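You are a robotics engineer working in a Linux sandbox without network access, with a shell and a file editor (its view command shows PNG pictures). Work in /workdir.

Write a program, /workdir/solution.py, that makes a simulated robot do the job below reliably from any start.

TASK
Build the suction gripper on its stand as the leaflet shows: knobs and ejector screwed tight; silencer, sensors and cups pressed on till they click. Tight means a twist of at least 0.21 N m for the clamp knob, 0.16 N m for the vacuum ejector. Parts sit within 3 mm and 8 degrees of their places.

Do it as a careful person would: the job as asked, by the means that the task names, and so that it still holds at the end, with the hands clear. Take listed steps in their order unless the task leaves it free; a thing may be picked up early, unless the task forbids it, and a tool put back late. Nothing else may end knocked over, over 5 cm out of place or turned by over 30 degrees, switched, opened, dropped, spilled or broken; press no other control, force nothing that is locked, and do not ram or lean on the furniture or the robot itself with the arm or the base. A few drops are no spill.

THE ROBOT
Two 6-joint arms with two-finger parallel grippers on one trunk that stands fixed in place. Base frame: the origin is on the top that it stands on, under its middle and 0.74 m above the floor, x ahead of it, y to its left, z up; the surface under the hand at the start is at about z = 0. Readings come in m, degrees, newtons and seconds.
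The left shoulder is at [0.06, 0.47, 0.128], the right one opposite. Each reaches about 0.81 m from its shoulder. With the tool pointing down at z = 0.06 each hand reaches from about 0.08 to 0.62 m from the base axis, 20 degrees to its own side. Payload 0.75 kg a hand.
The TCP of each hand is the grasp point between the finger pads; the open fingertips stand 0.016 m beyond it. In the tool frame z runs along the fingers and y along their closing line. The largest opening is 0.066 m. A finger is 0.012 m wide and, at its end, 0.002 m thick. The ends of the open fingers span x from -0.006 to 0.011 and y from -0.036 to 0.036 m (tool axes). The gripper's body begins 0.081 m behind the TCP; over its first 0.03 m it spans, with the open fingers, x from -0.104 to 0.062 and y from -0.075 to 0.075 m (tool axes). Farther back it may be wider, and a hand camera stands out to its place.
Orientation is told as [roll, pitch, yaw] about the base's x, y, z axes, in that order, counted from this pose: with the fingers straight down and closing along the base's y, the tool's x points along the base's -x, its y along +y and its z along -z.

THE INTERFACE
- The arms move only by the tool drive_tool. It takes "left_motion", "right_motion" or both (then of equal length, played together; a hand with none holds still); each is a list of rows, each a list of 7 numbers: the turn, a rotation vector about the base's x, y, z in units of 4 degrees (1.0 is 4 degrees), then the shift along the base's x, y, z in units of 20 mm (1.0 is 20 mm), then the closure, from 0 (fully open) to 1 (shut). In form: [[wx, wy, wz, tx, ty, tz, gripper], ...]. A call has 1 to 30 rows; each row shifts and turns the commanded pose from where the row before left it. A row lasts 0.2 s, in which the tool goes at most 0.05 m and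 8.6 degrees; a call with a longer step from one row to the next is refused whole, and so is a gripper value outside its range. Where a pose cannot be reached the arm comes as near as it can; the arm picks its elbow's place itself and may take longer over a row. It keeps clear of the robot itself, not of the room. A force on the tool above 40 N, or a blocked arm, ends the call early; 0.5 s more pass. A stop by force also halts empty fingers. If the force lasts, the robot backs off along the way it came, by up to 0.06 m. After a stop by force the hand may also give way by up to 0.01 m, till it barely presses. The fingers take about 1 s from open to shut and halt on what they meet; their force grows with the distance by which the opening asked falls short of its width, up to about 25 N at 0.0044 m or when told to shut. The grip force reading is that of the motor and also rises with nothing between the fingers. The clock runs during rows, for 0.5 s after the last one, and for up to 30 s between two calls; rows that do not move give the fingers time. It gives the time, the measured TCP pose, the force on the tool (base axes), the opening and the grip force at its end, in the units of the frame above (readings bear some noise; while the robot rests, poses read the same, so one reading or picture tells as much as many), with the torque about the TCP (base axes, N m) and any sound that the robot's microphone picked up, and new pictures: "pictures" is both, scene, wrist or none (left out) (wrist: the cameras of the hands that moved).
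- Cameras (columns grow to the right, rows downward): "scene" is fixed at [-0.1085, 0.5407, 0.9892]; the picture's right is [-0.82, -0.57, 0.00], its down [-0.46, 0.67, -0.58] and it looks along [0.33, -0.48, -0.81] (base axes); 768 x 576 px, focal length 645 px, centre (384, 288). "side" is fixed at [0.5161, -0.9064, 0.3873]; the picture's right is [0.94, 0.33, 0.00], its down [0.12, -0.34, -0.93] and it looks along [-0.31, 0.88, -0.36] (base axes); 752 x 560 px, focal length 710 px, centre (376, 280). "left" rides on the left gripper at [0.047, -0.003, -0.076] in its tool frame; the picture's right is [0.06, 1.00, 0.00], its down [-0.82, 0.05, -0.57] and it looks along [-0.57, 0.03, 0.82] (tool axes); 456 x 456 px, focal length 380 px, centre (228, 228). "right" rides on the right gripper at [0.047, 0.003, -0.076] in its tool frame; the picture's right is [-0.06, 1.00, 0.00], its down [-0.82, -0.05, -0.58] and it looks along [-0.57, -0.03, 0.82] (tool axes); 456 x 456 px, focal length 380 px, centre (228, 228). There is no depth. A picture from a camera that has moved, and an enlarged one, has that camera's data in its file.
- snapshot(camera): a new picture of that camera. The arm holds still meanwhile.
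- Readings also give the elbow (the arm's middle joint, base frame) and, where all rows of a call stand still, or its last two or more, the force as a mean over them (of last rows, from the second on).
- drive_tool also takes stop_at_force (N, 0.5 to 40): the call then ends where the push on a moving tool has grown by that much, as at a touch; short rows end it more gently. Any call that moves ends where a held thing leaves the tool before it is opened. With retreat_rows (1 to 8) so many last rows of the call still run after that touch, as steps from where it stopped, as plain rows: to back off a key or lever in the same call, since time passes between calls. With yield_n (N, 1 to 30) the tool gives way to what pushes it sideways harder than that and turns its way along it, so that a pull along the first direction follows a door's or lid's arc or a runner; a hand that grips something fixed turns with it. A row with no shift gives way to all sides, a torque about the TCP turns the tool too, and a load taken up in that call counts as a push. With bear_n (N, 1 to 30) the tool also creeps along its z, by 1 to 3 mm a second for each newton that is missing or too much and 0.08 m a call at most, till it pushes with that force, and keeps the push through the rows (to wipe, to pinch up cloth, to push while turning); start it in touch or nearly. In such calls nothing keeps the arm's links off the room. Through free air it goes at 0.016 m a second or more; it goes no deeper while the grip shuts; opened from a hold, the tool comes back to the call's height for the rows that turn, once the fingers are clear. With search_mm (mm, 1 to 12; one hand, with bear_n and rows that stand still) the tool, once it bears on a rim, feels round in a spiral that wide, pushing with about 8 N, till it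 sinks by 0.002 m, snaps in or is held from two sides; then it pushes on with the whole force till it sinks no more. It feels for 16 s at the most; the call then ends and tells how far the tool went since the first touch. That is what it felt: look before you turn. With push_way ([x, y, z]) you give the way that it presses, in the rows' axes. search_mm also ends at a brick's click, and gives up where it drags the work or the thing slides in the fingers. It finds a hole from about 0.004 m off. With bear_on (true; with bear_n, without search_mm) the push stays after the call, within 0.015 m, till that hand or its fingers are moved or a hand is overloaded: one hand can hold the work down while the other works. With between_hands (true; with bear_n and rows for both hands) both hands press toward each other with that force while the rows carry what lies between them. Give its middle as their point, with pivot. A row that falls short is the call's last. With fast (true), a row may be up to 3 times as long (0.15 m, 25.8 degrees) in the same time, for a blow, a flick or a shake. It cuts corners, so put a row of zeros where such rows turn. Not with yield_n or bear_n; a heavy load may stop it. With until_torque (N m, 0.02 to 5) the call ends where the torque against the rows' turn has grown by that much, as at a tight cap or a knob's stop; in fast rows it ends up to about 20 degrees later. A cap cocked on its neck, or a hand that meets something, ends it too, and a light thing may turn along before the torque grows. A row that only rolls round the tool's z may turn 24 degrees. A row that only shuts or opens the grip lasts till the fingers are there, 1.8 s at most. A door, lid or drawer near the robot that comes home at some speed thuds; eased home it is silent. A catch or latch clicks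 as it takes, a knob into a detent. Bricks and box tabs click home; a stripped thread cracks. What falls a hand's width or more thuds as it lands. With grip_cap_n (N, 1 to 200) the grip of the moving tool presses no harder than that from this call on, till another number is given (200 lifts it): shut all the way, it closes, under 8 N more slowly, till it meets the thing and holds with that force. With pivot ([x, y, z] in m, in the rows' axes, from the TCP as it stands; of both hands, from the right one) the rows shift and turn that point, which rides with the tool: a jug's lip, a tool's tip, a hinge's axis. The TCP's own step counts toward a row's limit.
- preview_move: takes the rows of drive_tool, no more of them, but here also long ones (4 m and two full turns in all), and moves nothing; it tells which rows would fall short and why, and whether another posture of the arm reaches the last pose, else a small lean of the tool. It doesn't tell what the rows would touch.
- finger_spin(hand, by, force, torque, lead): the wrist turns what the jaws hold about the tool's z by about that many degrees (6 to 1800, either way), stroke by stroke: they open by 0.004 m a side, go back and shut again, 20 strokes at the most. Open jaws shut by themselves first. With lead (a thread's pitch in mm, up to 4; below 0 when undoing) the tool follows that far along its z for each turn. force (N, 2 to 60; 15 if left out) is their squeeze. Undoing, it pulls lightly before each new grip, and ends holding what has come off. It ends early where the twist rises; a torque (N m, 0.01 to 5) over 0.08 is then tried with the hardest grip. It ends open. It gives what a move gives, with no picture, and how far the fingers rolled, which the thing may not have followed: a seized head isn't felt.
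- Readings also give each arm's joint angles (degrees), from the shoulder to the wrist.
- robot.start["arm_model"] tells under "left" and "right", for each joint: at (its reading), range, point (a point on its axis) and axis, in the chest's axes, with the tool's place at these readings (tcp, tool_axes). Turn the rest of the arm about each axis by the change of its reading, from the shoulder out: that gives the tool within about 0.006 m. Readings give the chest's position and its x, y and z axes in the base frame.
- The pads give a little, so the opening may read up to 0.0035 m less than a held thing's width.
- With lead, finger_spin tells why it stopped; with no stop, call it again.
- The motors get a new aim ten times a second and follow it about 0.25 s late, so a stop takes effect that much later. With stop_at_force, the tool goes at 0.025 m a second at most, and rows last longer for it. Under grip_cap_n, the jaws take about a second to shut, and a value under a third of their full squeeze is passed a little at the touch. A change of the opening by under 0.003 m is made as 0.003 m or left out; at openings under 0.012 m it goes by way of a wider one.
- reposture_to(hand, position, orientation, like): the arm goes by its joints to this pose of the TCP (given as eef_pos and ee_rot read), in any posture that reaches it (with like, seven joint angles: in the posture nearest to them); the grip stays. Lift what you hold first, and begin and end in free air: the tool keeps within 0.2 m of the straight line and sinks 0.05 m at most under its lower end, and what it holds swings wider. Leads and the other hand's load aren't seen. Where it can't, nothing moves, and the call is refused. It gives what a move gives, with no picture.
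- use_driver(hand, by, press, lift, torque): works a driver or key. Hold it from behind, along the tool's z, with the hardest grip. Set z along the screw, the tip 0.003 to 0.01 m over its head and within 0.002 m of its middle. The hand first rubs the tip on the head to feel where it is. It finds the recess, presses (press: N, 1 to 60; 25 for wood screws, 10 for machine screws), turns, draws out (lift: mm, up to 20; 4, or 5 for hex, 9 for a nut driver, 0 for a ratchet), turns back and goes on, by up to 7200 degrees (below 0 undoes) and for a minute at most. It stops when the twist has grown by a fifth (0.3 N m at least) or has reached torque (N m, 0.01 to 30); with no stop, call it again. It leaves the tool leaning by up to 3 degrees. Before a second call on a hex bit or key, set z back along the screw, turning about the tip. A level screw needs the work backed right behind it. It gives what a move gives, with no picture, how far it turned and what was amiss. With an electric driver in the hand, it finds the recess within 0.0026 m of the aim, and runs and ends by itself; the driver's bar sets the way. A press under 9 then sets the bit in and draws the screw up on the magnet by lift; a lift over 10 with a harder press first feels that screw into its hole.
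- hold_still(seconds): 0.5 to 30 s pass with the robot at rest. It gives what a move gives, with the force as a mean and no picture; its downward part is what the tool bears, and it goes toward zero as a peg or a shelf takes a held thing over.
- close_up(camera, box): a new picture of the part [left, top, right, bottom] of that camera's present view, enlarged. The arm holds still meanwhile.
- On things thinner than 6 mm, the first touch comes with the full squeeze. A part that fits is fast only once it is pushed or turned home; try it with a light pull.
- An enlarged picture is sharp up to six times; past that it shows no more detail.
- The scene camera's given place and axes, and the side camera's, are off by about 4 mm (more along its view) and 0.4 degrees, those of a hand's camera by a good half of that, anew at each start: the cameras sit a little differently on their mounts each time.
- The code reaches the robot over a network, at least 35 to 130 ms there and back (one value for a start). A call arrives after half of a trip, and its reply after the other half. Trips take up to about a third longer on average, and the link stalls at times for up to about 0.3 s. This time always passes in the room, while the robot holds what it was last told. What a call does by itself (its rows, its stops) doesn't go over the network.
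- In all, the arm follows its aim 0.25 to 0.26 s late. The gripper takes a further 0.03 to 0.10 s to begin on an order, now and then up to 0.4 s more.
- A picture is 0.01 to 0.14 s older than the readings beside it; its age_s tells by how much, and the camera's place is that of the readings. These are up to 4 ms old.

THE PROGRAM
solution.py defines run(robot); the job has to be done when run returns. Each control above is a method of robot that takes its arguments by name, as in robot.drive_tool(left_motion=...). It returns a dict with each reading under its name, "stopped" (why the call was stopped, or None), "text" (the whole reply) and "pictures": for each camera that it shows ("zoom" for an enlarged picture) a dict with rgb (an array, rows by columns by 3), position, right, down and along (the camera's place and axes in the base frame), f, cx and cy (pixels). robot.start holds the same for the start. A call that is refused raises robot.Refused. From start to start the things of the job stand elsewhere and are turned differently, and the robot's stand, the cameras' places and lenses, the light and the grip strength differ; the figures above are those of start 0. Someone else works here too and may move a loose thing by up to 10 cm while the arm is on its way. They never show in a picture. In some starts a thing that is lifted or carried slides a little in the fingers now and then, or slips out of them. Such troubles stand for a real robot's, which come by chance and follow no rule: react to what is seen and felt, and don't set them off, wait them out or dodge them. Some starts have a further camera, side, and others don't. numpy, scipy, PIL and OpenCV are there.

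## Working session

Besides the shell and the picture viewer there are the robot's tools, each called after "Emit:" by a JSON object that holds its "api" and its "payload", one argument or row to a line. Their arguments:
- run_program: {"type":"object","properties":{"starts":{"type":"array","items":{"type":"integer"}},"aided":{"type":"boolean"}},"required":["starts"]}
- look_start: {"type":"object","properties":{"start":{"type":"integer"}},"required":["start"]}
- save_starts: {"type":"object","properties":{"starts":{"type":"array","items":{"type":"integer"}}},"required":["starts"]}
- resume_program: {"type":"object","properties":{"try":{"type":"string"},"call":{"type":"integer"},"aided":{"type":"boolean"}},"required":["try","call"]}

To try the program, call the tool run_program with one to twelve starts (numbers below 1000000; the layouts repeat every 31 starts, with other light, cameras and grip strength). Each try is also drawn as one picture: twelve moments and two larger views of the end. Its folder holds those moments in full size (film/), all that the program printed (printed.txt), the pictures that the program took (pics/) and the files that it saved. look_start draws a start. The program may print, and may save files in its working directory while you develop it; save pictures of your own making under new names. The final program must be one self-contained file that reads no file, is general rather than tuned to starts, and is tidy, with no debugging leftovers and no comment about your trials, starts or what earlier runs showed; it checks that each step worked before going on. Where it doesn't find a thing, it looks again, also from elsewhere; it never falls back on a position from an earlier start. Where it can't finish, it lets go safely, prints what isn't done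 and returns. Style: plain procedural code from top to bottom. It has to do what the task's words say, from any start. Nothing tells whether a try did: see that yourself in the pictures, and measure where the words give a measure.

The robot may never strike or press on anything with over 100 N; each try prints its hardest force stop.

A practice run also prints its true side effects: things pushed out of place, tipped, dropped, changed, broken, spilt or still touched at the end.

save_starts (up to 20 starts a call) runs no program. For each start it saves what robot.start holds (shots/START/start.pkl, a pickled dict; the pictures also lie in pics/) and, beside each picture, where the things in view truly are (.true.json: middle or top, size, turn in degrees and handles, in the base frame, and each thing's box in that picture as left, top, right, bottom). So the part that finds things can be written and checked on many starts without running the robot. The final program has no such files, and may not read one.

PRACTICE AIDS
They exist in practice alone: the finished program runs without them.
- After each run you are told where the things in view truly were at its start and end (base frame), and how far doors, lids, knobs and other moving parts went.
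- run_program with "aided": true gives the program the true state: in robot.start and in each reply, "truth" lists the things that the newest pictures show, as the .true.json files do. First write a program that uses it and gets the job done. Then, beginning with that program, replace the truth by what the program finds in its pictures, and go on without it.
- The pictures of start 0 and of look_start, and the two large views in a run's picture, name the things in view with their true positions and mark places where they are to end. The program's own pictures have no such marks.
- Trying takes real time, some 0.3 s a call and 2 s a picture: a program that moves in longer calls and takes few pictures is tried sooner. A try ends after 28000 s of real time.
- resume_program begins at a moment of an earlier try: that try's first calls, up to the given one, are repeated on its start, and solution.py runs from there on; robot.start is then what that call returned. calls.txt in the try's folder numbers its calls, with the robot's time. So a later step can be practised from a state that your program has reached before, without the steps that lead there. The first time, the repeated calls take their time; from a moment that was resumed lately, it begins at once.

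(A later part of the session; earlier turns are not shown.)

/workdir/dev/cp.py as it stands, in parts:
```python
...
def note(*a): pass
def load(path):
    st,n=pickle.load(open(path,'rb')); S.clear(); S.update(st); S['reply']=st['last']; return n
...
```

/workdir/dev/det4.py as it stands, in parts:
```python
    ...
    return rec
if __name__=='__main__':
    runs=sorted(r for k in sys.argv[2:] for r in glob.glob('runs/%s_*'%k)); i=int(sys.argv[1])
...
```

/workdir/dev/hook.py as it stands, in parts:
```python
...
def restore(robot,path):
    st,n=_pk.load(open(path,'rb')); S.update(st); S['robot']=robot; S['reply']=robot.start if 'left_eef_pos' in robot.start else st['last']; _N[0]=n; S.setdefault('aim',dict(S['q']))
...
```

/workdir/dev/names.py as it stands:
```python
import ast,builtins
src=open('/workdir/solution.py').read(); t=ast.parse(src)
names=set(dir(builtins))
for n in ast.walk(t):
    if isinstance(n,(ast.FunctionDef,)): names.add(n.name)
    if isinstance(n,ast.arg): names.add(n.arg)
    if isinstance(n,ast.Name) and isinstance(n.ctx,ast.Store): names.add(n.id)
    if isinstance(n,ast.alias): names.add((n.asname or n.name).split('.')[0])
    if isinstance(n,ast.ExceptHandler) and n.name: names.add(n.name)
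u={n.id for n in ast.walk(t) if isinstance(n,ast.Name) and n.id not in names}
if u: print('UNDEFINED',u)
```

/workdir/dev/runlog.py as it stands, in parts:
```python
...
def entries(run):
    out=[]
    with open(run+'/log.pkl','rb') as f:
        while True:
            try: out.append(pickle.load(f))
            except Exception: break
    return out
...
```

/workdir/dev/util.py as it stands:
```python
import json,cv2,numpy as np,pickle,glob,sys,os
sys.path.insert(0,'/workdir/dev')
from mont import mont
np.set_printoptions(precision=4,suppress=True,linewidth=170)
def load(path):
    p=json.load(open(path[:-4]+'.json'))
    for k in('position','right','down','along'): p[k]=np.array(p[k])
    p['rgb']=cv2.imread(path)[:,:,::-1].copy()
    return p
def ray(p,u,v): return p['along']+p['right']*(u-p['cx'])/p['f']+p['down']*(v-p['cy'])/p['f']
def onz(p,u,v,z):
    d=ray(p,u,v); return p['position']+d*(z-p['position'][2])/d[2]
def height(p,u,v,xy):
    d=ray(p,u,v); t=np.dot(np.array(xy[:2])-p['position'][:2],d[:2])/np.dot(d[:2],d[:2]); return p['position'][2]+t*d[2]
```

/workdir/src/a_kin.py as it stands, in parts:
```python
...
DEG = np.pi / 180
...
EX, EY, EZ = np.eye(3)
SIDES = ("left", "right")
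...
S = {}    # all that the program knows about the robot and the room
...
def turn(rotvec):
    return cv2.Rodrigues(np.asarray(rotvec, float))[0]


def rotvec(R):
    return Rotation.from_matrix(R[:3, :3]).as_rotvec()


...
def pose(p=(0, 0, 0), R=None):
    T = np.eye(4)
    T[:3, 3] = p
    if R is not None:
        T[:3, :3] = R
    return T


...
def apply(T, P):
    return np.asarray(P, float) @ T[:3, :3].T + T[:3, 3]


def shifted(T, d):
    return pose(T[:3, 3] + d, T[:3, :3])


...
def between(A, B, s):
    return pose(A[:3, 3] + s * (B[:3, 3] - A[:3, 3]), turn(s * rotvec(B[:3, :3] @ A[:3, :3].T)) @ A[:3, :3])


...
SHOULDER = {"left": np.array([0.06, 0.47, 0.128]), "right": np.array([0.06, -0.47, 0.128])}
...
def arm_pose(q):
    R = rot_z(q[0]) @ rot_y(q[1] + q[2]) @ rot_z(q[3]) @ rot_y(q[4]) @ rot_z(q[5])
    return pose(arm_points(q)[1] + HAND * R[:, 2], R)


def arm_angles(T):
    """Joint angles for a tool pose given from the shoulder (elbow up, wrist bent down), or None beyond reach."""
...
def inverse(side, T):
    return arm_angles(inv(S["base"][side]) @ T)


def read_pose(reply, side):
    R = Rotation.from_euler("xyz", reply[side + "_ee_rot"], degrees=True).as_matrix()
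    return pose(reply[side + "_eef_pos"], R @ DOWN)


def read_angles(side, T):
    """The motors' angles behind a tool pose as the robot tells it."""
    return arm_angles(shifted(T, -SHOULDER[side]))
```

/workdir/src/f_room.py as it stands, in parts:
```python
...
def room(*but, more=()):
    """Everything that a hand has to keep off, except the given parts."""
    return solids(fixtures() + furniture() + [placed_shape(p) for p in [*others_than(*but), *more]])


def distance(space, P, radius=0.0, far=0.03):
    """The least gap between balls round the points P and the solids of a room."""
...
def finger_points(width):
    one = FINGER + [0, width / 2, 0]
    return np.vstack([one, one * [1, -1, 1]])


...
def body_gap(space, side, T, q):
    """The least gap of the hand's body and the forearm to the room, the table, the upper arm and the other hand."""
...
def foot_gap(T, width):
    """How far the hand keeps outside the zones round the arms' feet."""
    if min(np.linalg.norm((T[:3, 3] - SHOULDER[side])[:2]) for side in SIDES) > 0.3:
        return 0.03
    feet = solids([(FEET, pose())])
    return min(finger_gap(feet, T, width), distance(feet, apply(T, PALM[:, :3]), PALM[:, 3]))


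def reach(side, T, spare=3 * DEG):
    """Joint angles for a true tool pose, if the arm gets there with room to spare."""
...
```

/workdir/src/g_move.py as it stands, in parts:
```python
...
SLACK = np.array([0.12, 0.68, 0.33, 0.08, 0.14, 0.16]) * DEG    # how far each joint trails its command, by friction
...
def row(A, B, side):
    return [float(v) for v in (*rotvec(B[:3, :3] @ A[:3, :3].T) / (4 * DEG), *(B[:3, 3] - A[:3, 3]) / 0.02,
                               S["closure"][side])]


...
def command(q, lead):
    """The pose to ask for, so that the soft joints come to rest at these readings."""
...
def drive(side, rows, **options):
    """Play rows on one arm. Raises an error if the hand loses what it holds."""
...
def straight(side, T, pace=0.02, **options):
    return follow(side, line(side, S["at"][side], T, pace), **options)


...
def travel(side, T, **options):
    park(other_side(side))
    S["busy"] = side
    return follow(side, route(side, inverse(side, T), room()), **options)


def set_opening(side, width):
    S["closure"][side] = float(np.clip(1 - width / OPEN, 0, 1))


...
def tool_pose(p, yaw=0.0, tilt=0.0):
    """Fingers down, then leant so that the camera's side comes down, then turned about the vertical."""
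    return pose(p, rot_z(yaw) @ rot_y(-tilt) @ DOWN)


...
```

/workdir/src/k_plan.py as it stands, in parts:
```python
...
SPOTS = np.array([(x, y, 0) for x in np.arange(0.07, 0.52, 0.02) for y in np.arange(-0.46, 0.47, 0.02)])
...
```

```bash
cd /workdir; cat dev/runlog.py | head -40; cat dev/txt.py; ls dev; python3 - <<'E'
import pickle
f=open('runs/016_start4/log.pkl','rb')
n=0
while True:
    try: e=pickle.load(f)
    except EOFError: break
    if e[0]=='call' and e[1] in (400,403,405):
        print(e[2],{k:(v if 'motion' not in k else len(v)) for k,v in e[3].items()}); print(e[4]['text'])
E
```

```text
from util import *
for _f in sorted(glob.glob('/workdir/src/[a-y]_*.py')): exec(open(_f).read())
def entries(run):
    out=[]
    with open(run+'/log.pkl','rb') as f:
        while True:
            try: out.append(pickle.load(f))
            except Exception: break
    return out
def pic_index(run):
    out=[]
    for j in sorted(glob.glob(run+'/pics/*.json')):
        if j.endswith('.true.json'): continue
        p=json.load(open(j)); out.append((j[:-5]+'.png',np.array(p['position']),p['f'],p['cx'],p['cy']))
    return out
def run_views(run,cp=None):
    """views of a run, lazily loaded; with cp: camera poses from that checkpoint's calibration"""
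    idx=pic_index(run); out=[]; used=set()
    st=pickle.load(open(cp,'rb'))[0] if cp else None
    for e in entries(run):
        if e[0]!='view': continue
        _,n,v,op,pos,parts,fx=e
        c=[i for i in idx if abs(i[2]-v['f'])<.01 and abs(i[3]-.5-v['c'][0])<.01 and abs(i[4]-.5-v['c'][1])<.01 and np.linalg.norm(i[1]-pos)<2e-4 and i[0] not in used]
        if not c: continue
        used.add(c[0][0]); v=dict(v,n=n,file=c[0][0],opening=op,parts=parts,fx=fx)
        if st: v['tool']=forward(v['side'],v['q']+st['offsets'][v['side']]); v['T']=v['tool']@st['mount'][v['side']]
        out.append(v)
    return out
def full(v):
    rgb=cv2.imread(v['file'])[:,:,::-1].copy(); tone,grain=tone_of(rgb)
    w=dict(v,rgb=rgb,tone=tone,grain=grain,free=np.ones(tone.shape[:2],np.uint8))
    for s in PAIR:
        corners=project(w,apply(v['tool'],finger_corners(v['opening'],s)))[0]
        hull=cv2.convexHull(np.clip(corners,-20000,20000).round().astype(np.int32))
        cv2.fillConvexPoly(w['free'],hull,0); cv2.polylines(w['free'],[hull],True,0,3+int(v['f']/130))
    return w
def draw(view,items,scale=2,others=()):
    im=cv2.resize(view['rgb'][:,:,::-1],None,fx=scale,fy=scale,interpolation=cv2.INTER_CUBIC)
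    for m,T,col in items:
        P,_=seen_edges(view,m,T,others,gap=4)
from runlog import *
import sys,re
run,a,b=sys.argv[1],int(sys.argv[2]),int(sys.argv[3])
for e in entries('runs/'+run):
    if e[0]=='call' and a<=e[1]<=b:
        k=e[3]; side='left' if 'left_motion' in k else 'right'
        print(e[1],e[2],{x:(len(v) if 'motion' in x else np.round(v,2).tolist() if x=='push_way' else v) for x,v in k.items()},(e[5][side][:3,3]*1000).round(1),e[4].get(side+'_joint angles'),e[4].get(side+'_force'),e[4].get(side+'_grip_width'),' | '.join(l for l in e[4]['text'].split('\n') if not re.match(r'(left_|right_|chest|clock|truth|left joints|right joints)',l))[:300])
an2.py
an3.py
an4.py
an5.py
an6.py
an7.py
an8.py
build.sh
cal1.py
cal2.py
cal3.py
cal4.py
cal5.py
cal6.py
col.py
cp.py
det1.py
det2.py
det3.py
det4.py
dims.py
drops.py
exp2.py
exp3.py
exp4.py
exp5.py
exp6.py
exp7.py
exp8.py
exp_base.py
fake.py
fingerfit.py
fingerfit2.py
fixtures.py
full.py
hook.py
kinfit.py
lib.py
mont.py
n.sh
names.py
parts1.py
parts2.py
parts3.py
parts4.py
plan1.py
planall.sh
runlog.py
show.py
standfit.py
standfit2.py
stats.py
t1.py
t2.py
t3.py
t4.py
t5.py
t6.py
t7.py
table.py
txt.py
util.py
drive_tool {'left_motion': 1}
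clock: 695.6
left_eef_pos: [0.2576, 0.1128, 0.1083]
left_ee_rot: [-12.8, 37.6, -117.2]
left_force: [-1.9, 5.9, -0.4]
left_wrist_torque: [-0.13, -0.02, -0.01]
left_grip_width: 0.0168
left_grasp_force: 31.9
left_joint angles: [69.3, 36.3, 0.0, 67.7, -18.3, 111.1, -44.8]
left_elbow: [0.1399, 0.259, 0.3349]
right_eef_pos: [0.3238, -0.5116, 0.2756]
right_ee_rot: [0.8, -0.3, -1.7]
right_force: [0.2, -0.4, 1.2]
right_wrist_torque: [0.0, 0.0, 0.01]
right_grip_width: 0.0462
right_grasp_force: 0.0
right_joint angles: [-9.6, -16.9, 0.0, 98.7, 0.9, 98.1, -7.8]
right_elbow: [0.03, -0.4651, 0.4319]
left joints allow a turn about the tool's z of: [130.0, -220.0]
chest position: [-0.0001, 0.0001, 0.1279]
chest axes: [[1.0, 0.0, 0.0], [0.0, 1.0, 0.0], [0.0, 0.0, 1.0]]
drive_tool {'left_motion': 8, 'bear_n': 10, 'push_way': [-0.04291260652396365, -0.0052270064818163734, -0.9990651563359411], 'pictures': 'wrist'}
clock: 700.0
left_eef_pos: [0.2582, 0.1126, 0.0996]
left_ee_rot: [-12.3, 37.8, -117.1]
left_force: [-0.9, 0.0, 11.8]
left_mean force: [-0.14, -1.26, 11.47]
left_wrist_torque: [0.11, -0.09, 0.02]
left_grip_width: 0.0168
left_grasp_force: 32.1
left_joint angles: [69.4, 36.6, 0.0, 68.7, -18.5, 109.7, -44.2]
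left_elbow: [0.1401, 0.258, 0.3329]
right_eef_pos: [0.3238, -0.5116, 0.2756]
right_ee_rot: [0.8, -0.3, -1.7]
right_force: [0.5, 0.8, 0.3]
right_mean force: [-0.07, 0.06, 0.06]
right_wrist_torque: [-0.02, 0.03, 0.01]
right_grip_width: 0.0462
right_grasp_force: 0.2
right_joint angles: [-9.6, -16.9, 0.0, 98.7, 0.9, 98.1, -7.8]
right_elbow: [0.03, -0.4651, 0.4319]
left joints allow a turn about the tool's z of: [130.0, -210.0]
chest position: [-0.0001, 0.0001, 0.1279]
chest axes: [[1.0, 0.0, 0.0001], [0.0, 1.0, 0.0], [-0.0001, 0.0, 1.0]]
drive_tool {'left_motion': 8, 'bear_n': 15, 'push_way': [-0.042893281705082366, -0.005066649959764509, -0.9990668123017369], 'pictures': 'wrist'}
clock: 702.4
left_eef_pos: [0.2576, 0.1125, 0.0987]
left_ee_rot: [-11.8, 37.8, -116.9]
left_force: [-1.2, -1.9, 14.8]
left_mean force: [-0.48, -2.69, 15.81]
left_wrist_torque: [0.3, -0.05, 0.02]
left_grip_width: 0.0168
left_grasp_force: 31.8
left_joint angles: [69.6, 36.5, 0.0, 69.1, -18.7, 109.2, -43.9]
left_elbow: [0.1391, 0.258, 0.334]
right_eef_pos: [0.3238, -0.5116, 0.2756]
right_ee_rot: [0.8, -0.3, -1.7]
right_force: [0.3, -0.3, 0.2]
right_mean force: [0.05, -0.02, -0.06]
right_wrist_torque: [-0.03, 0.02, -0.05]
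right_grip_width: 0.0462
right_grasp_force: 0.1
right_joint angles: [-9.6, -16.9, 0.0, 98.7, 0.9, 98.1, -7.8]
right_elbow: [0.03, -0.4651, 0.4319]
left joints allow a turn about the tool's z of: [130.0, -210.0]
chest position: [-0.0001, 0.0001, 0.1279]
chest axes: [[1.0, 0.0, 0.0001], [0.0, 1.0, 0.0001], [-0.0001, -0.0001, 1.0]]
heard: snap
```

```bash
cd /workdir; cat > dev/stiff.py <<'E'
from runlog import *
import sys
def jac(q):
    T=arm_pose(q); J=np.zeros((6,6))
    for j in range(6):
        d=np.zeros(6); d[j]=1e-6; T2=arm_pose(q+d)
        J[:3,j]=(T2[:3,3]-T[:3,3])/1e-6; J[3:,j]=rotvec(T2[:3,:3]@T[:3,:3].T)/1e-6
    return J
def data(run):
    out=[]; last={}
    for e in entries('runs/'+run):
        if e[0]!='call' or 'left_eef_pos' not in e[4]: continue
        k=e[3]; r=e[4]
        for side in SIDES:
            q=read_angles(side,read_pose(r,side))
            if q is None: continue
            tau=jac(q).T@np.r_[r[side+'_force'],r[side+'_wrist_torque']]
            rows=k.get(side+'_motion')
            plain=rows is not None and not r.get('stopped') and 'bear_n' not in k
            out.append(dict(side=side,n=e[1],q=q,tau=tau,rows=rows,plain=plain,prev=last.get(side),k=k,r=r))
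            last[side]=out[-1]
    return out
if __name__=='__main__':
  for run in ('016_start0','016_start4','016_start21','016_start24'):
    D=data(run)
    for side in SIDES:
        K=np.array([80,80,80,20,20,20.])
        for it in range(4):
            X=[];Y=[]
            for d in D:
                p=d['prev']
                if d['side']!=side or not d['plain'] or p is None: continue
                rows=np.array(d['rows'])
                if np.abs(rows[:,3:6]).sum()*20>40 or np.abs(rows[:,:3]).sum()*4>10: continue
                qc=p['q']-p['tau']/K; T=arm_pose(qc)
                for w in rows: T=pose(T[:3,3]+w[3:6]*.02,turn(w[:3]*4*DEG)@T[:3,:3])
                q2=arm_angles(T)
                X.append((q2-d['q'])-(qc-p['q'])); Y.append(d['tau']-p['tau'])
            X=np.array(X);Y=np.array(Y)
            if len(X)<10: break
            K=-(X*Y).sum(0)/(X*X).sum(0); K2=-(Y*Y).sum(0)/(X*Y).sum(0)
        else: print(run,side,len(X),'K',K.round(1),'K2',K2.round(1),'res deg',(np.median(abs(Y/K+X),0)/DEG).round(2))
    idle=[d for d in D if d['rows'] is None and d['prev'] and d['prev']['rows'] is None and d['side']=='left']
    print('  noise tau',np.std([d['tau']-d['prev']['tau'] for d in idle],0).round(3)/1.414,'F',np.std([np.subtract(d['r']['left_force'],d['prev']['r']['left_force']) for d in idle],0).round(2)/1.414)
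E
cd dev; cd ..; python3 dev/stiff.py
```

```text
Traceback (most recent call last):
  File "/workdir/dev/stiff.py", line 38, in <module>
    X.append((q2-d['q'])-(qc-p['q'])); Y.append(d['tau']-p['tau'])
              ~~^~~~~~~
TypeError: unsupported operand type(s) for -: 'NoneType' and 'float'
```

```bash
cd /workdir; sed -i 's/                q2=arm_angles(T)/                q2=arm_angles(T)\n                if q2 is None or abs(q2-qc).max()>.4: continue/' dev/stiff.py; python3 dev/stiff.py
```

```text
016_start0 left 56 K [  1.1  -3.2  30.2  -0.4 -33.5   0.1] K2 [  96.4 -223.7   83.   -47.4  -99.1   51.2] res deg [10.63  6.51  1.13 15.08  0.69 31.92]
016_start0 right 255 K [  9.5  56.1 134.5  19.5 -17.    3.4] K2 [ 2755.5   489.4   277.4   173.9 -1693.8    17.1] res deg [1.46 0.52 0.25 0.35 1.24 0.41]
  noise tau [0.1287 0.1655 0.1761 0.0912 0.1011 0.0205] F [0.5092 0.4597 0.5233]
016_start4 left 218 K [ 23.3  10.8 122.2   9.5 -13.4   5.2] K2 [ 1047.   1280.6   267.3   338.4 -1287.6    12.3] res deg [0.47 2.2  0.3  0.63 1.16 0.28]
016_start4 right 36 K [38.  19.5 17.   3.3 24.4  0.2] K2 [2068.3  414.5  672.7  214.8  825.8  231.7] res deg [0.41 1.66 1.77 1.56 0.93 9.14]
  noise tau [0.1322 0.1577 0.2016 0.0948 0.0813 0.0205] F [0.389  0.4809 0.5941]
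016_start21 left 127 K [ 57.9  64.9 120.9  -8.7   0.3   0.8] K2 [   725.2    531.4    636.7   -203.3 139417.      24.9] res deg [ 0.21  0.49  0.31  0.69 53.65  2.02]
016_start21 right 271 K [ 50.7  54.2 141.4  12.    9.8   4.5] K2 [ 265.3  400.9  333.6  355.2 2502.3   18.4] res deg [0.28 0.53 0.24 0.48 1.68 0.29]
  noise tau [0.1344 0.1612 0.181  0.1033 0.1018 0.0205] F [0.5092 0.495  0.5516]
016_start24 left 58 K [-7.4  2.1  0.7  6.4  3.5 -0. ] K2 [ -63.6  241.4 1957.9   67.4  256.9 -187.5] res deg [ 1.98 10.33 45.74  1.1   4.86 47.57]
016_start24 right 92 K [14.3 22.5 21.7  0.1 10.4  0.4] K2 [8891.   994.3  712.4 2662.5 2026.8   52.3] res deg [ 0.87  1.08  1.75 42.45  1.52  4.31]
  noise tau [0.1315 0.1485 0.1726 0.0955 0.1103 0.0191] F [0.5446 0.495  0.4738]
```

```bash
cd /workdir; cat dev/build.sh; cat > dev/exp9.py <<'E'
GAIN=np.array([43,265,227,10.4,37,10.4])
def torques(q,point,F):
    out=[]
    for j in range(6):
        d=np.zeros(6); d[j]=1e-6
        out.append((apply(arm_pose(q+d),point)-apply(arm_pose(q),point))@F/1e-6)
    return np.array(out)
def run(robot):
  try:
    restore(robot,'/workdir/runs/016_start0/cp_22.pkl')
    rec=[]
    space=room(); tip=np.array([.004,0,.016])
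    todo=[('left',.33,0,0),('left',.5,40,0),('left',.42,0,45),('left',.42,90,45),('right',.4,-90,55),('right',.45,180,40)]
    for side,far,yaw,lean in todo:
        best=None
        for spot in SPOTS:
            r=np.linalg.norm((spot-SHOULDER[side])[:2])
            if abs(r-far)>.04: continue
            out=spot-SHOULDER[side]; T=tool_pose(spot,np.arctan2(out[1],out[0])+yaw*DEG,lean*DEG); T=shifted(T,spot-apply(T,tip))
            if reach(side,T) is None: continue
            g=min(distance(space,apply(T,finger_points(0)),far=.06),body_gap(space,side,T,inverse(side,T))+.02,foot_gap(T,0)+.02)
            if best is None or g>best[0]: best=g,T
        if not best: note('none'); continue
        T=best[1]; note(side,far,yaw,lean,best[0],T[:3,3])
        set_opening(side,0); travel(side,shifted(T,.03*EZ)); straight(side,shifted(T,.003*EZ),.01); straight(side,shifted(T,-.002*EZ),.003)
        q0=S['q'][side]; aim=command(q0,S['lead'][side]); base=arm_angles(command(q0,np.zeros(6)))
        for F in ((0,0,-5),(0,0,-12),(0,0,-20),(0,0,-28),(5,0,-25),(-5,0,-25),(0,5,-25),(0,-5,-25),(0,0,-10),(0,0,0)):
            tau=torques(q0,tip,np.array(F,float))
            qc=base+tau/GAIN+SLACK*np.clip(tau/.5,-1,1)
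            goal=arm_pose(qc)
            rows=[row(between(aim,goal,i/4),between(aim,goal,(i+1)/4),side) for i in range(4)]+[row(goal,goal,side)]*4
            r=drive(side,rows); aim=goal
            note(F,r.get(side+'_mean force'),r[side+'_wrist_torque'],(S['q'][side]-q0)/DEG,(apply(arm_pose(S['q'][side]),tip)-apply(arm_pose(q0),tip))*1000)
            rec.append((side,len(rec)//10,F,qc,S['q'][side],r.get(side+'_mean force'),r[side+'_wrist_torque'],base))
            if r['stopped']: break
        S['lead'][side]=np.zeros(6); S['aim'][side]=S['q'][side]
        straight(side,shifted(S['at'][side],.04*EZ))
    _pk.dump(rec,open('rec.pkl','wb'))
  except Exception: note(_tb.format_exc())
E
bash dev/build.sh dev/exp9.py
```

```text
#!/bin/bash
cd /workdir; cat src/[a-y]_*.py dev/hook.py "$@" > solution.py; python3 -m py_compile solution.py && date
python3 dev/names.py
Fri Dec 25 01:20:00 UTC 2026
```

Emit:
{"api": "resume_program", "payload": {
  "try": "016_start0",
  "call": 22
}}

```text
start 0: the program ran to its end; ended at 95 s after 17 calls; force stops 3, the hardest at 42 N; side effects: st arm0 is still touched; picture: runs/017_start0/film.png
truly, at the start (base frame, m): tool spine middle [0.195, 0.279, 0.023], turned 37.0 degrees; cross arm middle [0.438, 0.339, 0.025], turned -171.0 degrees; stem spring middle [0.388, 0.004, 0.013], turned 2.0 degrees; stem spring middle [0.369, -0.13, 0.008], turned 49.0 degrees; cross arm middle [0.234, 0.439, 0.025], turned 118.0 degrees; stem spring middle [0.266, -0.211, 0.027], turned -41.0 degrees; stem spring middle [0.418, -0.19, 0.013], turned 138.0 degrees; clamp knob middle [0.374, 0.234, 0.01], turned -102.0 degrees; pan sensor middle [0.065, -0.161, 0.008], turned 8.0 degrees; suction cup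 middle [0.436, -0.275, 0.012], turned 170.0 degrees; suction cup middle [0.385, -0.44, 0.012], turned 175.0 degrees; clamp knob middle [0.105, 0.101, 0.01], turned -151.0 degrees; pan sensor middle [0.143, -0.024, 0.008], turned -164.0 degrees; suction cup middle [0.126, -0.357, 0.012], turned -39.0 degrees; suction cup middle [0.285, -0.145, 0.013], turned 123.0 degrees; vacuum ejector middle [0.232, -0.436, 0.014], turned -125.0 degrees
truly, at the end (base frame, m): tool spine middle [0.195, 0.279, 0.023], turned 37.0 degrees; cross arm middle [0.515, 0.358, 0.026], turned -177.0 degrees; stem spring middle [0.388, 0.004, 0.013], turned 2.0 degrees; stem spring middle [0.369, -0.13, 0.008], turned 49.0 degrees; cross arm middle [0.234, 0.439, 0.025], turned 118.0 degrees; stem spring middle [0.266, -0.211, 0.027], turned -41.0 degrees; stem spring middle [0.418, -0.19, 0.013], turned 138.0 degrees; clamp knob middle [0.374, 0.234, 0.01], turned -102.0 degrees; pan sensor middle [0.065, -0.161, 0.008], turned 8.0 degrees; suction cup middle [0.436, -0.275, 0.012], turned 170.0 degrees; suction cup middle [0.385, -0.44, 0.012], turned 175.0 degrees; clamp knob middle [0.105, 0.101, 0.01], turned -151.0 degrees; pan sensor middle [0.143, -0.024, 0.008], turned -164.0 degrees; suction cup middle [0.126, -0.357, 0.012], turned -39.0 degrees; suction cup middle [0.285, -0.145, 0.013], turned 123.0 degrees; vacuum ejector middle [0.232, -0.436, 0.014], turned -125.0 degrees
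```

```bash
cd /workdir; cat runs/017_start0/notes.txt | cut -c1-200; python3 dev/txt.py 017_start0 22 45
```

```text
  22   61.5 left 0.33 0 0 0.05 [0.25, 0.22, 0.02]
  26   69.6 (0, 0, -5) [-1.82, 2.24, 19.74] [0.2, 0.19, 0.02] [0.06, -0.04, 0.09, -0.13, -0.16, 0.15] [-0.0, -0.04, -0.11]
  27   71.7 (0, 0, -12) [-2.69, 1.89, 28.43] [0.3, 0.21, 0.01] [0.04, -0.04, 0.11, -0.13, -0.18, 0.14] [-0.1, -0.04, -0.21]
  28   73.9 (0, 0, -20) [-0.97, -0.37, 34.77] [0.34, 0.24, 0.03] [0.02, -0.03, 0.1, -0.13, -0.18, 0.11] [-0.2, -0.14, -0.21]
  29   75.4 STOPPED drive_tool stopped in row 5 (left hand): the force on the tool passed its limit at 42 N (the readings are from after the stop); the commanded pose is now the measured one
  29   75.4 (0, 0, -28) None [0.19, 0.11, 0.01] [-0.05, -0.14, 0.16, -0.12, -0.23, 0.03] [-0.48, -0.36, 0.19]
  30   76.5 left 0.5 40 0 0.05 [0.51, 0.34, 0.02]
  34   85.3 (0, 0, -5) [-2.67, 1.36, 32.91] [-0.04, 0.56, 0.03] [0.03, -0.02, 0.05, -0.08, -0.11, 0.08] [0.11, -0.02, -0.1]
  35   87.1 STOPPED drive_tool stopped in row 7 (left hand): the force on the tool passed its limit at 40 N (the readings are from after the stop); the commanded pose is now the measured one
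  35   87.1 (0, 0, -12) [-3.12, 2.21, 39.7] [-0.02, 0.12, 0.02] [-0.01, -0.17, 0.16, 0.07, -0.2, 0.06] [0.16, 0.11, 0.69]
  36   88.3 none
  36   88.3 left 0.42 90 45 0.043 [0.51, 0.41, 0.01]
  39   95.2 STOPPED drive_tool stopped in row 8 (left hand): the force on the tool passed its limit at 42 N (the readings are from after the stop); the commanded pose is now the measured one
  39   95.2 Traceback (most recent call last):
  File "solution.py", line 2215, in run
    set_opening(side,0); travel(side,shifted(T,.03*EZ)); straight(side,shifted(T,.003*EZ),.01); straight(side,shifted(T,-.002*EZ),.003)
                                                                                                ~~~~~~~~^^^^^^^^^^^^^^^^^^^^^^^^^^^^^^^
  File "solution.py", line 765, in straight
    return follow(side, line(side, S["at"][side], T, pace), **options)
  File "solution.py", line 2182, in follow
    r=_follow(side,path,rest,**o)
  File "solution.py", line 736, in follow
    raise RuntimeError("the %s arm was stopped: %s" % (side, reply["stopped"]))
RuntimeError: the left arm was stopped: stopped in row 8 (left hand): the force on the tool passed its limit at 42 N (the readings are from after the stop); the commanded pose is now the measured one

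23 drive_tool {'left_motion': 16} [252.  217.5  46.2] [53.3, 3.6, 0.0, 122.6, 0.4, 51.6, 4.0] [0.6, -0.3, 2.6] 0.0 
24 drive_tool {'left_motion': 3} [252.4 216.7  17.5] [53.3, 7.2, 0.0, 124.6, 0.5, 45.7, 4.3] [0.2, -0.3, 2.2] 0.0 
25 drive_tool {'left_motion': 2} [252.3 216.9  15.6] [53.3, 7.5, 0.0, 124.7, 0.5, 45.4, 4.3] [-1.9, 1.9, 16.2] 0.0 
26 drive_tool {'left_motion': 8} [252.3 216.9  15.5] [53.3, 7.4, 0.0, 124.8, 0.5, 45.3, 4.3] [-1.6, 2.1, 19.7] 0.0 
27 drive_tool {'left_motion': 8} [252.2 216.9  15.4] [53.3, 7.4, 0.0, 124.8, 0.5, 45.2, 4.3] [-2.6, 2.1, 29.1] 0.0 
28 drive_tool {'left_motion': 8} [252.1 216.8  15.4] [53.3, 7.5, 0.0, 124.8, 0.5, 45.2, 4.3] [-0.2, 0.4, 35.9] 0.0 
29 drive_tool {'left_motion': 8} [251.8 216.6  15.8] [53.3, 7.4, 0.0, 124.8, 0.5, 45.2, 4.3] [0.2, -0.5, 4.6] 0.0 stops so far: 1, the hardest at 42 N | stopped in row 5 (left hand): the force on the tool passed its limit at 42 N (the readings are from after the stop); the commanded pose is now the measured one
30 drive_tool {'left_motion': 3} [251.3 217.4  53.9] [53.3, 2.6, 0.0, 122.1, 0.5, 53.1, 4.3] [-0.7, -0.1, -3.6] 0.0 stops so far: 1, the hardest at 42 N
31 drive_tool {'left_motion': 16} [515.8 342.9  48.3] [16.3, 28.5, 0.0, 84.0, 0.1, 64.6, 44.3] [0.8, -0.7, 2.6] 0.0 stops so far: 1, the hardest at 42 N
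32 drive_tool {'left_motion': 3} [516.9 342.4  27.2] [16.3, 30.2, 0.0, 85.3, 0.1, 61.3, 44.4] [-2.1, 1.1, 17.9] 0.0 stops so far: 1, the hardest at 42 N
33 drive_tool {'left_motion': 5} [517.1 342.1  26.9] [16.4, 30.0, 0.0, 85.9, 0.1, 60.5, 44.4] [-2.9, 2.2, 28.4] 0.0003 stops so far: 1, the hardest at 42 N
34 drive_tool {'left_motion': 8} [517.2 342.1  26.8] [16.3, 30.0, 0.0, 85.9, 0.1, 60.4, 44.3] [-2.9, 1.6, 32.0] 0.0003 stops so far: 1, the hardest at 42 N
35 drive_tool {'left_motion': 8} [517.2 342.2  27.6] [16.4, 29.8, 0.0, 85.9, 0.0, 60.4, 44.4] [-0.5, -0.5, 5.8] 0.0003 stops so far: 2, the hardest at 42 N | stopped in row 7 (left hand): the force on the tool passed its limit at 40 N (the readings are from after the stop); the commanded pose is now the measured one
36 drive_tool {'left_motion': 3} [515.2 342.5  61.6] [16.4, 27.2, 0.0, 83.3, 0.1, 66.3, 44.4] [0.9, -0.4, -2.6] 0.0 stops so far: 2, the hardest at 42 N
37 drive_tool {'left_motion': 15} [510.1 409.8  46.6] [25.4, 34.8, 0.0, 85.5, -42.6, 78.0, 128.8] [1.1, 0.3, 1.9] 0.0 stops so far: 2, the hardest at 42 N
38 drive_tool {'left_motion': 3} [513.6 410.3  32.8] [25.4, 36.2, 0.0, 86.1, -43.6, 75.7, 130.2] [-5.5, 1.4, 24.2] 0.0 stops so far: 2, the hardest at 42 N
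39 drive_tool {'left_motion': 8} [516.2 410.4  33.5] [25.3, 36.0, 0.0, 86.1, -43.9, 75.0, 130.3] [-1.6, -0.1, 5.5] 0.0 stops so far: 3, the hardest at 42 N | stopped in row 8 (left hand): the force on the tool passed its limit at 42 N (the readings are from after the stop); the commanded pose is now the measured one
```

```bash
cd /workdir; for r in 004 007 012 016; do for d in runs/${r}_*; do echo $d $(stat -c %y $d/solution.py | cut -c12-19) $(ls -tr $d/pics | head -1 | xargs -I{} stat -c %y $d/pics/{} | cut -c12-19) $(stat -c %y $d/log.pkl 2>/dev/null| cut -c12-19) $(stat -c %y $d/film.png | cut -c12-19) $(ls $d/pics/*.png | wc -l) $(tail -1 $d/calls.txt | cut -c1-50); done; done; df -h /workdir | tail -1; du -sh runs; free -m
```

```text
runs/004_start1 21:06:00 00:00:00 00:00:00 17 86 74.5 s hold_still
runs/004_start2 21:05:51 00:00:00 00:00:00 17 86 75.9 s hold_still
runs/004_start3 21:06:01 00:00:00 00:00:00 17 86 80.5 s hold_still
runs/004_start4 21:06:41 00:00:00 00:00:00 17 86 79.5 s hold_still
runs/004_start5 21:05:59 00:00:00 00:00:00 17 86 78.0 s hold_still
runs/004_start6 21:06:50 00:00:00 00:00:00 17 86 75.2 s hold_still
runs/007_start0 22:03:47 00:00:00 22:06:45 00:00:00 47 47 146.3 s drive_tool
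runs/007_start15 22:03:47 00:00:00 22:06:45 00:00:00 48 48 147.4 s drive_tool
runs/007_start2 22:03:44 00:00:00 22:07:08 00:00:00 49 50 173.7 s drive_tool
runs/007_start24 22:04:19 00:00:00 22:07:15 00:00:00 48 47 155.5 s drive_tool
runs/007_start27 22:03:48 00:00:00 22:06:36 00:00:00 44 44 145.4 s drive_tool
runs/007_start3 22:04:15 00:00:00 22:07:03 00:00:00 46 45 146.5 s drive_tool
runs/012_start1 22:59:39 00:00:00 23:17:24 00:00:00 197 518 784.9 s drive_tool
runs/012_start2 22:59:36 00:00:00 23:21:55 00:00:00 228 614 964.3 s drive_tool
runs/012_start3 22:59:39 00:00:00 23:13:54 00:00:00 158 442 705.0 s drive_tool
runs/012_start4 22:59:40 00:00:00 23:21:41 00:00:00 166 468 915.8 s drive_tool
runs/016_start0 00:18:56 00:00:00 01:14:18 00:00:00 392 837 1488.1 s drive_tool
runs/016_start21 00:18:51 00:00:00 01:06:28 00:00:00 384 821 1459.4 s drive_tool
runs/016_start24 00:18:56 00:00:00 01:03:03 00:00:00 294 682 1288.0 s drive_tool
runs/016_start4 00:18:56 00:00:00 00:42:38 00:00:00 170 467 792.9 s drive_tool
/dev/vda        252G  2.7G   79G   4% /
1.1G	runs
               total        used        free      shared  buff/cache   available
Mem:            3984         297        3659          13         258        3687
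Swap:              0           0           0
```

```bash
cd /workdir; cat src/h_look.py | sed -n '1,110p'
```

```text
# ---------------------------------------------------------------- hand cameras and calibration

def camera_pose(picture):
    u, _, v = np.linalg.svd(np.c_[picture["right"], picture["down"], picture["along"]])
    return pose(picture["position"], u @ v)


def view_of(picture, T):
    tone, grain = tone_of(picture["rgb"])
    return {"T": T, "f": picture["f"], "c": np.array([picture["cx"], picture["cy"]]) - 0.5, "rgb": picture["rgb"],
            "tone": tone, "grain": grain, "free": np.ones(tone.shape[:2], np.uint8), "arms": dict(S["q"])}


def hand_view(side, picture, masked=True):
    """A hand camera's picture with the camera's true pose; the fingers are blanked out."""
    q = read_angles(side, camera_pose(picture) @ inv(S["told_mount"][side]))
    tool = forward(side, q + S["offsets"][side])
    view = view_of(picture, tool @ S["mount"][side])
    view.update(side=side, q=q, tool=tool)
    for s in PAIR if masked else ():
        corners = project(view, apply(tool, finger_corners(opening(side), s)))[0]
        hull = cv2.convexHull(np.clip(corners, -20000, 20000).round().astype(np.int32))
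        cv2.fillConvexPoly(view["free"], hull, 0)
        cv2.polylines(view["free"], [hull], True, 0, 3 + int(picture["f"] / 130))
    return view


def snap(side):
    return hand_view(side, call("snapshot", camera=side)["pictures"][side])


def zoom(view, points, margin=14):
    """An enlarged picture of some points, from where the hand stands."""
    px = project(view, points)[0]
    size = view["free"].shape[0]
    half = np.clip((px.max(0) - px.min(0)).max() / 2 + margin, 55, size / 2)
    u, v = np.clip((px.max(0) + px.min(0)) / 2, half, size - half)
    box = [int(u - half), int(v - half), int(u - half) + int(2 * half), int(v - half) + int(2 * half)]
    return hand_view(view["side"], call("close_up", camera=view["side"], box=box)["pictures"]["zoom"])


def halved(view):
    """The same view at half size."""
    rgb = cv2.resize(view["rgb"], None, fx=0.5, fy=0.5, interpolation=cv2.INTER_AREA)
    tone, grain = tone_of(rgb)
    kept = {key: view[key] for key in ("T", "arms", "side", "q", "tool")}
    return dict(kept, f=view["f"] / 2, c=(view["c"] - 0.5) / 2, rgb=rgb, tone=tone, grain=grain,
                free=view["free"][::2, ::2].copy())


def find_fingers(side, picture):
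    """Where the camera sits, by the outline of the open fingers."""
    view = view_of(picture, S["mount"][side])
    model = finger_edges(opening(side))
    guess = slide(view, model, pose(), 36)[0][1]
    T, agree, _, _ = fit([view], model, guess, belief([0, 0, 0.016], 4, 0.05), reaches=(6, 5, 4, 3, 2, 1.2, 1.2))
    if agree > 0.75:
        S["finger_marks"].append((side, apply(inv(view["T"]) @ T, [0.004, 0, 0.016])))


def calibrated(x):
    """The stand, the tray, the joint offsets and the camera mounts that a parameter vector stands for."""
    stand = pose((x[0], x[1], 0), rot_z(x[2]))
    out = {"stand": stand, "tray": stand @ pose((x[3], x[4], 0), rot_z(x[5])), "offsets": {}, "mount": {},
           "base": {}}
    for side, p in zip(SIDES, (x[6:23], x[23:40])):
        told = S["told_mount"][side]
        out["offsets"][side] = p[:6]
        out["mount"][side] = pose(told[:3, 3] + p[6:9], turn(p[9:12]) @ told[:3, :3])
        out["base"][side] = pose(SHOULDER[side] + p[12:15], turn([p[15], p[16], 0]))
    return out


def sighting_misfit(state, sighting):
    side, q, name, seen, root = sighting
    camera = state["base"][side] @ arm_pose(q + state["offsets"][side]) @ state["mount"][side]
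    error = inv(seen) @ inv(camera) @ state[name]
    return root @ np.r_[error[:3, 3], cv2.Rodrigues(error[:3, :3])[0][:, 0]]


def calibrate():
    """Solve for the joint offsets, the camera mounts and the fixtures' places from all sightings so far."""
    arm = np.r_[np.array([1.2, 0.4, 0.4, 3, 3, 3]) * DEG, [3 * MM] * 3, [0.25 * DEG] * 3, 4 * MM, 4 * MM, MM,
                [0.3 * DEG] * 2]
    doubt = np.r_[0.2, 0.2, 3 * DEG, 0.01, 0.01, 2 * DEG, arm, arm]
    usual = np.r_[0.3, 0, 0, 0.01, -0.3, np.zeros(35)]
    x = S["x"]
    for _ in range(3):
        states = [calibrated(x + 1e-6 * e) for e in np.vstack([np.zeros(40), np.eye(40)])]
        H, g = np.diag(doubt ** -2), (usual - x) / doubt ** 2
        terms = [(s[0], lambda state, s=s: sighting_misfit(state, s)) for s in S["sightings"]]
        terms += [(side, lambda state, side=side, mark=mark:
                   (apply(state["mount"][side], mark) - [0.004, 0, 0.016]) / np.array([0.3, 0.3, 0.8]) / MM)
                  for side, mark in S["finger_marks"]]
        for side, misfit in terms:
            r, J = misfit(states[0]), np.zeros((40, 6))
            for k in [*range(6), *(range(6, 23) if side == "left" else range(23, 40))]:
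                J[k, :len(r)] = (misfit(states[k + 1]) - r) / 1e-6
            weight = 1 / (1 + r @ r / 40) if len(S["sightings"]) > 4 else 1
            H += weight * J @ J.T
            g -= weight * J[:, :len(r)] @ r
        step = np.linalg.solve(H, g)
        x = x + step
        if abs(step).max() < 2e-4:
            break
    before = S["stand"]
    S.update(calibrated(x), x=x)
    for part in S["parts"]:
        part["T"] = S["stand"] @ inv(before) @ part["T"]
```

```bash
cd /workdir; for r in 016_start4 016_start0; do grep -E " (roll|back|tighten|=== STEP) " runs/$r/notes.txt | cut -c1-100 | sed -n '4,60p'; done; python3 dev/txt.py 016_start21 413 423 | cut -c1-200
```

```text
 140  283.7 === STEP 3 knob cpu 19.755
 161  311.2 roll 161.554 6.722 [-0.61, -1.1, 7.35] 28.4 -0.012
 163  315.6 back [-2.66, 5.51, 5.87]
 168  323.2 roll 298.055 5.769 [1.06, -0.68, 4.99] 28.4 -0.046
 170  327.7 back [2.45, -1.05, 6.63]
 175  334.9 roll 298.046 4.817 [1.0, -0.36, 5.97] 28.7 -0.021
 177  339.4 back [1.37, -2.45, 6.11]
 182  346.5 roll 298.466 3.864 [2.07, -0.76, 4.17] 28.4 0.0
 184  350.9 back [2.14, -0.32, 1.49]
 189  359.9 roll 298.344 2.911 [1.65, -0.62, 2.27] 28.4 -0.003
 191  364.3 back [1.46, -1.95, -0.32]
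 196  371.5 roll 298.376 1.958 [1.61, -0.75, 1.04] 28.4 -0.041
 198  375.9 back [0.69, -1.7, -0.92]
 203  383.7 roll 298.605 1.004 [1.88, -0.54, -0.5] 28.1 -0.005
 205  388.1 back [0.74, -2.94, -0.79]
 210  395.2 roll 204.254 0.351 [0.53, -2.1, -0.21] 28.1 0.399
 212  398.4 back [2.12, 3.68, 0.75]
 216  402.8 tighten 2.431 True 28.1 0.003
 219  405.9 === STEP 4 knob cpu 21.237
 240  434.5 roll 161.248 6.576 [0.14, -1.28, 6.42] 28.7 -0.022
 242  438.9 back [-2.37, 1.29, -0.8]
 247  446.0 roll 297.783 5.625 [2.71, -1.55, 8.88] 29.0 -0.058
 249  450.4 back [0.26, -3.14, 10.17]
 254  457.8 roll 298.199 4.672 [1.47, -0.68, 7.43] 29.0 -0.053
 256  462.2 back [0.4, -1.13, 4.72]
 261  469.9 roll 299.26 3.716 [-0.46, 0.1, 4.11] 29.0 -0.1
 263  474.4 back [-0.55, -0.18, -5.07]
 268  482.0 roll 298.514 2.763 [-0.49, -0.25, 1.12] 28.7 -0.033
 270  486.4 back [-3.27, -1.97, -5.41]
 275  494.0 roll 298.146 1.81 [1.31, -0.67, 1.45] 28.1 -0.048
 277  498.4 back [-1.11, -3.01, -5.19]
 282  506.2 roll 298.68 0.856 [0.3, -0.39, 2.31] 28.1 -0.065
 284  510.6 back [-0.43, -1.4, -5.29]
 289  517.7 roll 231.801 0.116 [1.06, -1.05, 0.99] 28.1 0.38
 291  521.6 back [-1.66, -0.52, 3.69]
 296  527.6 tighten 4.479 True 28.1 0.003
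 299  530.6 === STEP 5 ejector cpu 22.748
 337  587.4 roll 155.526 4.613 [-0.36, -0.42, 4.63] 26.7 0.002
 339  591.8 back [-0.42, 3.1, 2.39]
 344  599.1 roll 297.522 3.498 [0.06, -0.58, 4.3] 26.7 -0.049
 346  603.5 back [1.05, -2.22, 8.48]
 351  612.5 roll 297.439 2.382 [0.39, -0.63, 4.84] 26.7 -0.052
 353  617.0 back [1.62, -3.11, 7.83]
 358  624.9 roll 296.919 1.269 [-0.61, 0.12, 3.23] 26.7 -0.091
 360  629.2 back [1.7, -1.29, 5.73]
 365  637.8 roll 297.65 0.153 [-0.54, 0.18, 0.53] 26.7 -0.064
 367  642.2 back [-0.04, -2.08, 3.2]
 372  648.2 roll 81.626 0 [0.98, -0.51, 0.12] 26.7 0.302
 374  650.4 back [0.18, 2.86, -1.01]
 379  657.9 tighten 10.366 True 26.7 0.007
 382  660.7 === STEP 6 silencer cpu 24.947
 413  710.2 === STEP 7 sensor cpu 27.346
 449  765.9 === STEP 8 sensor cpu 30.148
 451  769.7 === STEP 9 spring cpu 32.015
 453  772.7 === STEP 10 spring cpu 33.42
 455  775.9 === STEP 11 spring cpu 35.057
 457  779.0 === STEP 12 spring cpu 36.494
 102  202.3 === STEP 3 knob cpu 10.903
 122  229.3 roll 167.702 6.332 [0.05, 0.42, 6.37] 28.8 -0.056
 124  233.6 back [-2.08, 0.94, 4.05]
 129  240.6 roll 297.539 5.381 [2.03, 1.03, 5.17] 29.1 0.025
 131  244.9 back [1.27, -1.61, 7.23]
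 136  252.5 roll 297.913 4.429 [1.49, 0.52, 5.69] 29.1 -0.011
 138  256.7 back [1.54, -0.33, 6.37]
 143  263.6 roll 298.331 3.476 [1.89, -0.02, 2.13] 28.2 -0.046
 145  267.9 back [1.0, -1.32, 0.31]
 150  276.1 roll 297.987 2.525 [1.94, 0.89, 1.43] 28.2 -0.048
 152  280.3 back [-0.09, -1.5, -3.28]
 156  287.2 roll 298.076 1.572 [1.02, 0.92, 0.33] 28.2 -0.025
 158  291.5 back [-0.71, -0.33, -5.49]
 163  298.6 roll 298.03 0.62 [0.89, 0.59, -1.68] 28.2 -0.054
 165  303.1 back [-1.58, -1.22, -5.43]
 170  309.9 roll 224.664 0 [2.9, 2.79, 0.69] 28.5 0.237
 172  313.6 back [0.04, 0.72, 2.77]
 176  320.6 tighten 11.575 True 28.2 0.042
 179  323.3 === STEP 4 knob cpu 12.341
 222  402.2 roll 160.494 6.728 [0.08, 0.19, 6.41] 28.8 -0.033
 224  406.5 back [1.82, 0.24, 1.93]
 229  414.7 roll 298.756 5.773 [0.67, 0.35, 6.44] 29.1 -0.049
 231  419.0 back [2.21, 1.86, 8.27]
 236  426.3 roll 298.071 4.821 [0.48, 0.33, 5.06] 28.5 -0.065
 238  430.6 back [0.5, 1.94, -1.74]
 243  437.9 roll 298.022 3.869 [-0.76, -1.76, 2.85] 28.2 -0.04
 245  442.2 back [1.95, -1.09, 0.91]
 249  448.9 roll 297.604 2.919 [-0.73, -0.46, 2.49] 28.2 -0.025
 251  453.2 back [0.05, 1.69, -4.46]
 256  461.1 roll 298.751 1.964 [1.07, 1.02, 3.17] 28.2 -0.017
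 258  465.4 back [3.5, 3.14, 1.89]
 263  472.3 roll 297.839 1.013 [-0.73, -0.7, -0.63] 28.2 -0.09
 265  476.7 back [0.85, 0.58, -4.99]
 270  483.7 roll 230.087 0.278 [2.13, -1.53, 0.12] 28.5 0.371
 272  487.4 back [2.55, -3.73, 1.79]
 277  494.7 tighten 8.111 True 28.2 0.034
 280  497.6 === STEP 5 ejector cpu 15.909
 315  555.9 roll 157.55 5.072 [-0.72, -0.78, 4.82] 26.7 0.001
 317  560.5 back [1.28, -2.03, -1.04]
 322  567.6 roll 297.233 3.958 [-0.58, -0.24, 5.66] 26.7 -0.014
 324  571.9 back [0.66, 0.01, 4.74]
 329  578.6 roll 298.121 2.84 [-0.26, -0.09, 2.59] 26.7 -0.016
 331  582.9 back [1.11, 0.46, -4.25]
 336  589.8 roll 298.669 1.72 [-0.34, 0.23, 4.05] 26.7 -0.042
 338  594.1 back [0.09, 0.88, -6.35]
 343  601.4 roll 298.124 0.602 [-0.3, 0.32, 1.75] 26.7 -0.014
 345  605.7 back [2.85, 0.83, -7.59]
 350  611.5 roll 81.209 0.297 [-0.7, 1.86, 0.66] 27.3 0.121
 352  613.6 back [-2.39, -0.3, 2.65]
 357  624.6 tighten 35.363 False 26.7 -0.209
 358  625.9 === STEP 6 silencer cpu 19.208
 391  667.5 === STEP 7 sensor cpu 21.219
 424  732.3 === STEP 8 sensor cpu 26.513
 461  787.0 === STEP 9 spring cpu 29.404
 501  856.4 === STEP 10 spring cpu 32.153
 594 1049.7 === STEP 11 spring cpu 39.202
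 618 1112.2 === STEP 12 spring cpu 41.908
413 drive_tool {'right_motion': 1} [323.9 -40.1  89.9] [55.5, 35.3, 0.0, 63.9, 7.4, 86.7, -140.2] [-2.7, -3.9, -2.5] 0.0422 
414 drive_tool {'right_motion': 1} [324.8 -39.3  90.9] [55.5, 35.3, 0.0, 63.7, 7.4, 86.6, -140.1] [-2.0, -2.8, 1.5] 0.0422 
415 drive_tool {'right_motion': 1} [325.  -40.1  88.8] [55.4, 35.6, 0.0, 63.5, 7.4, 87.0, -140.0] [-3.2, -4.0, 2.4] 0.027 
416 drive_tool {'right_motion': 14, 'until_torque': 0.12} [325.4 -40.3  87.4] [55.0, 36.8, 0.0, 61.8, 8.4, 88.8, 161.1] [2.3, 1.9, 6.5] 0.0274 
417 drive_tool {'right_motion': 1} [326.1 -39.   85.1] [55.0, 36.8, 0.0, 62.2, 8.4, 87.9, 161.6] [2.8, 4.8, 2.0] 0.0422 
418 drive_tool {'right_motion': 14} [327.3 -40.   77.1] [55.3, 38.4, 0.0, 61.0, 7.2, 89.1, -137.8] [6.6, 9.0, -0.1] 0.0422 
419 drive_tool {'right_motion': 3} [325.1 -41.1  94. ] [55.3, 34.7, 0.0, 64.0, 7.5, 86.7, -137.9] [6.4, 9.8, 1.0] 0.0422 
420 drive_tool {'right_motion': 3} [323.  -40.1  88.6] [55.6, 34.8, 0.0, 64.9, 7.5, 85.7, -138.0] [-0.5, -1.5, 1.9] 0.0422 
421 drive_tool {'right_motion': 1} [323.3 -39.5  85.5] [55.6, 35.7, 0.0, 64.1, 7.5, 86.4, -138.0] [-5.0, -7.0, -2.0] 0.0422 
422 drive_tool {'right_motion': 1} [324.3 -40.6  86. ] [55.4, 35.7, 0.0, 64.0, 7.6, 86.6, -137.8] [-4.3, -7.2, 1.0] 0.0266 
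423 drive_tool {'right_motion': 14, 'until_torque': 0.12} [325.3 -40.8  84.6] [55.0, 36.8, 0.0, 62.3, 8.4, 88.3, 161.2] [1.3, 0.3, 7.7] 0.0274 
```

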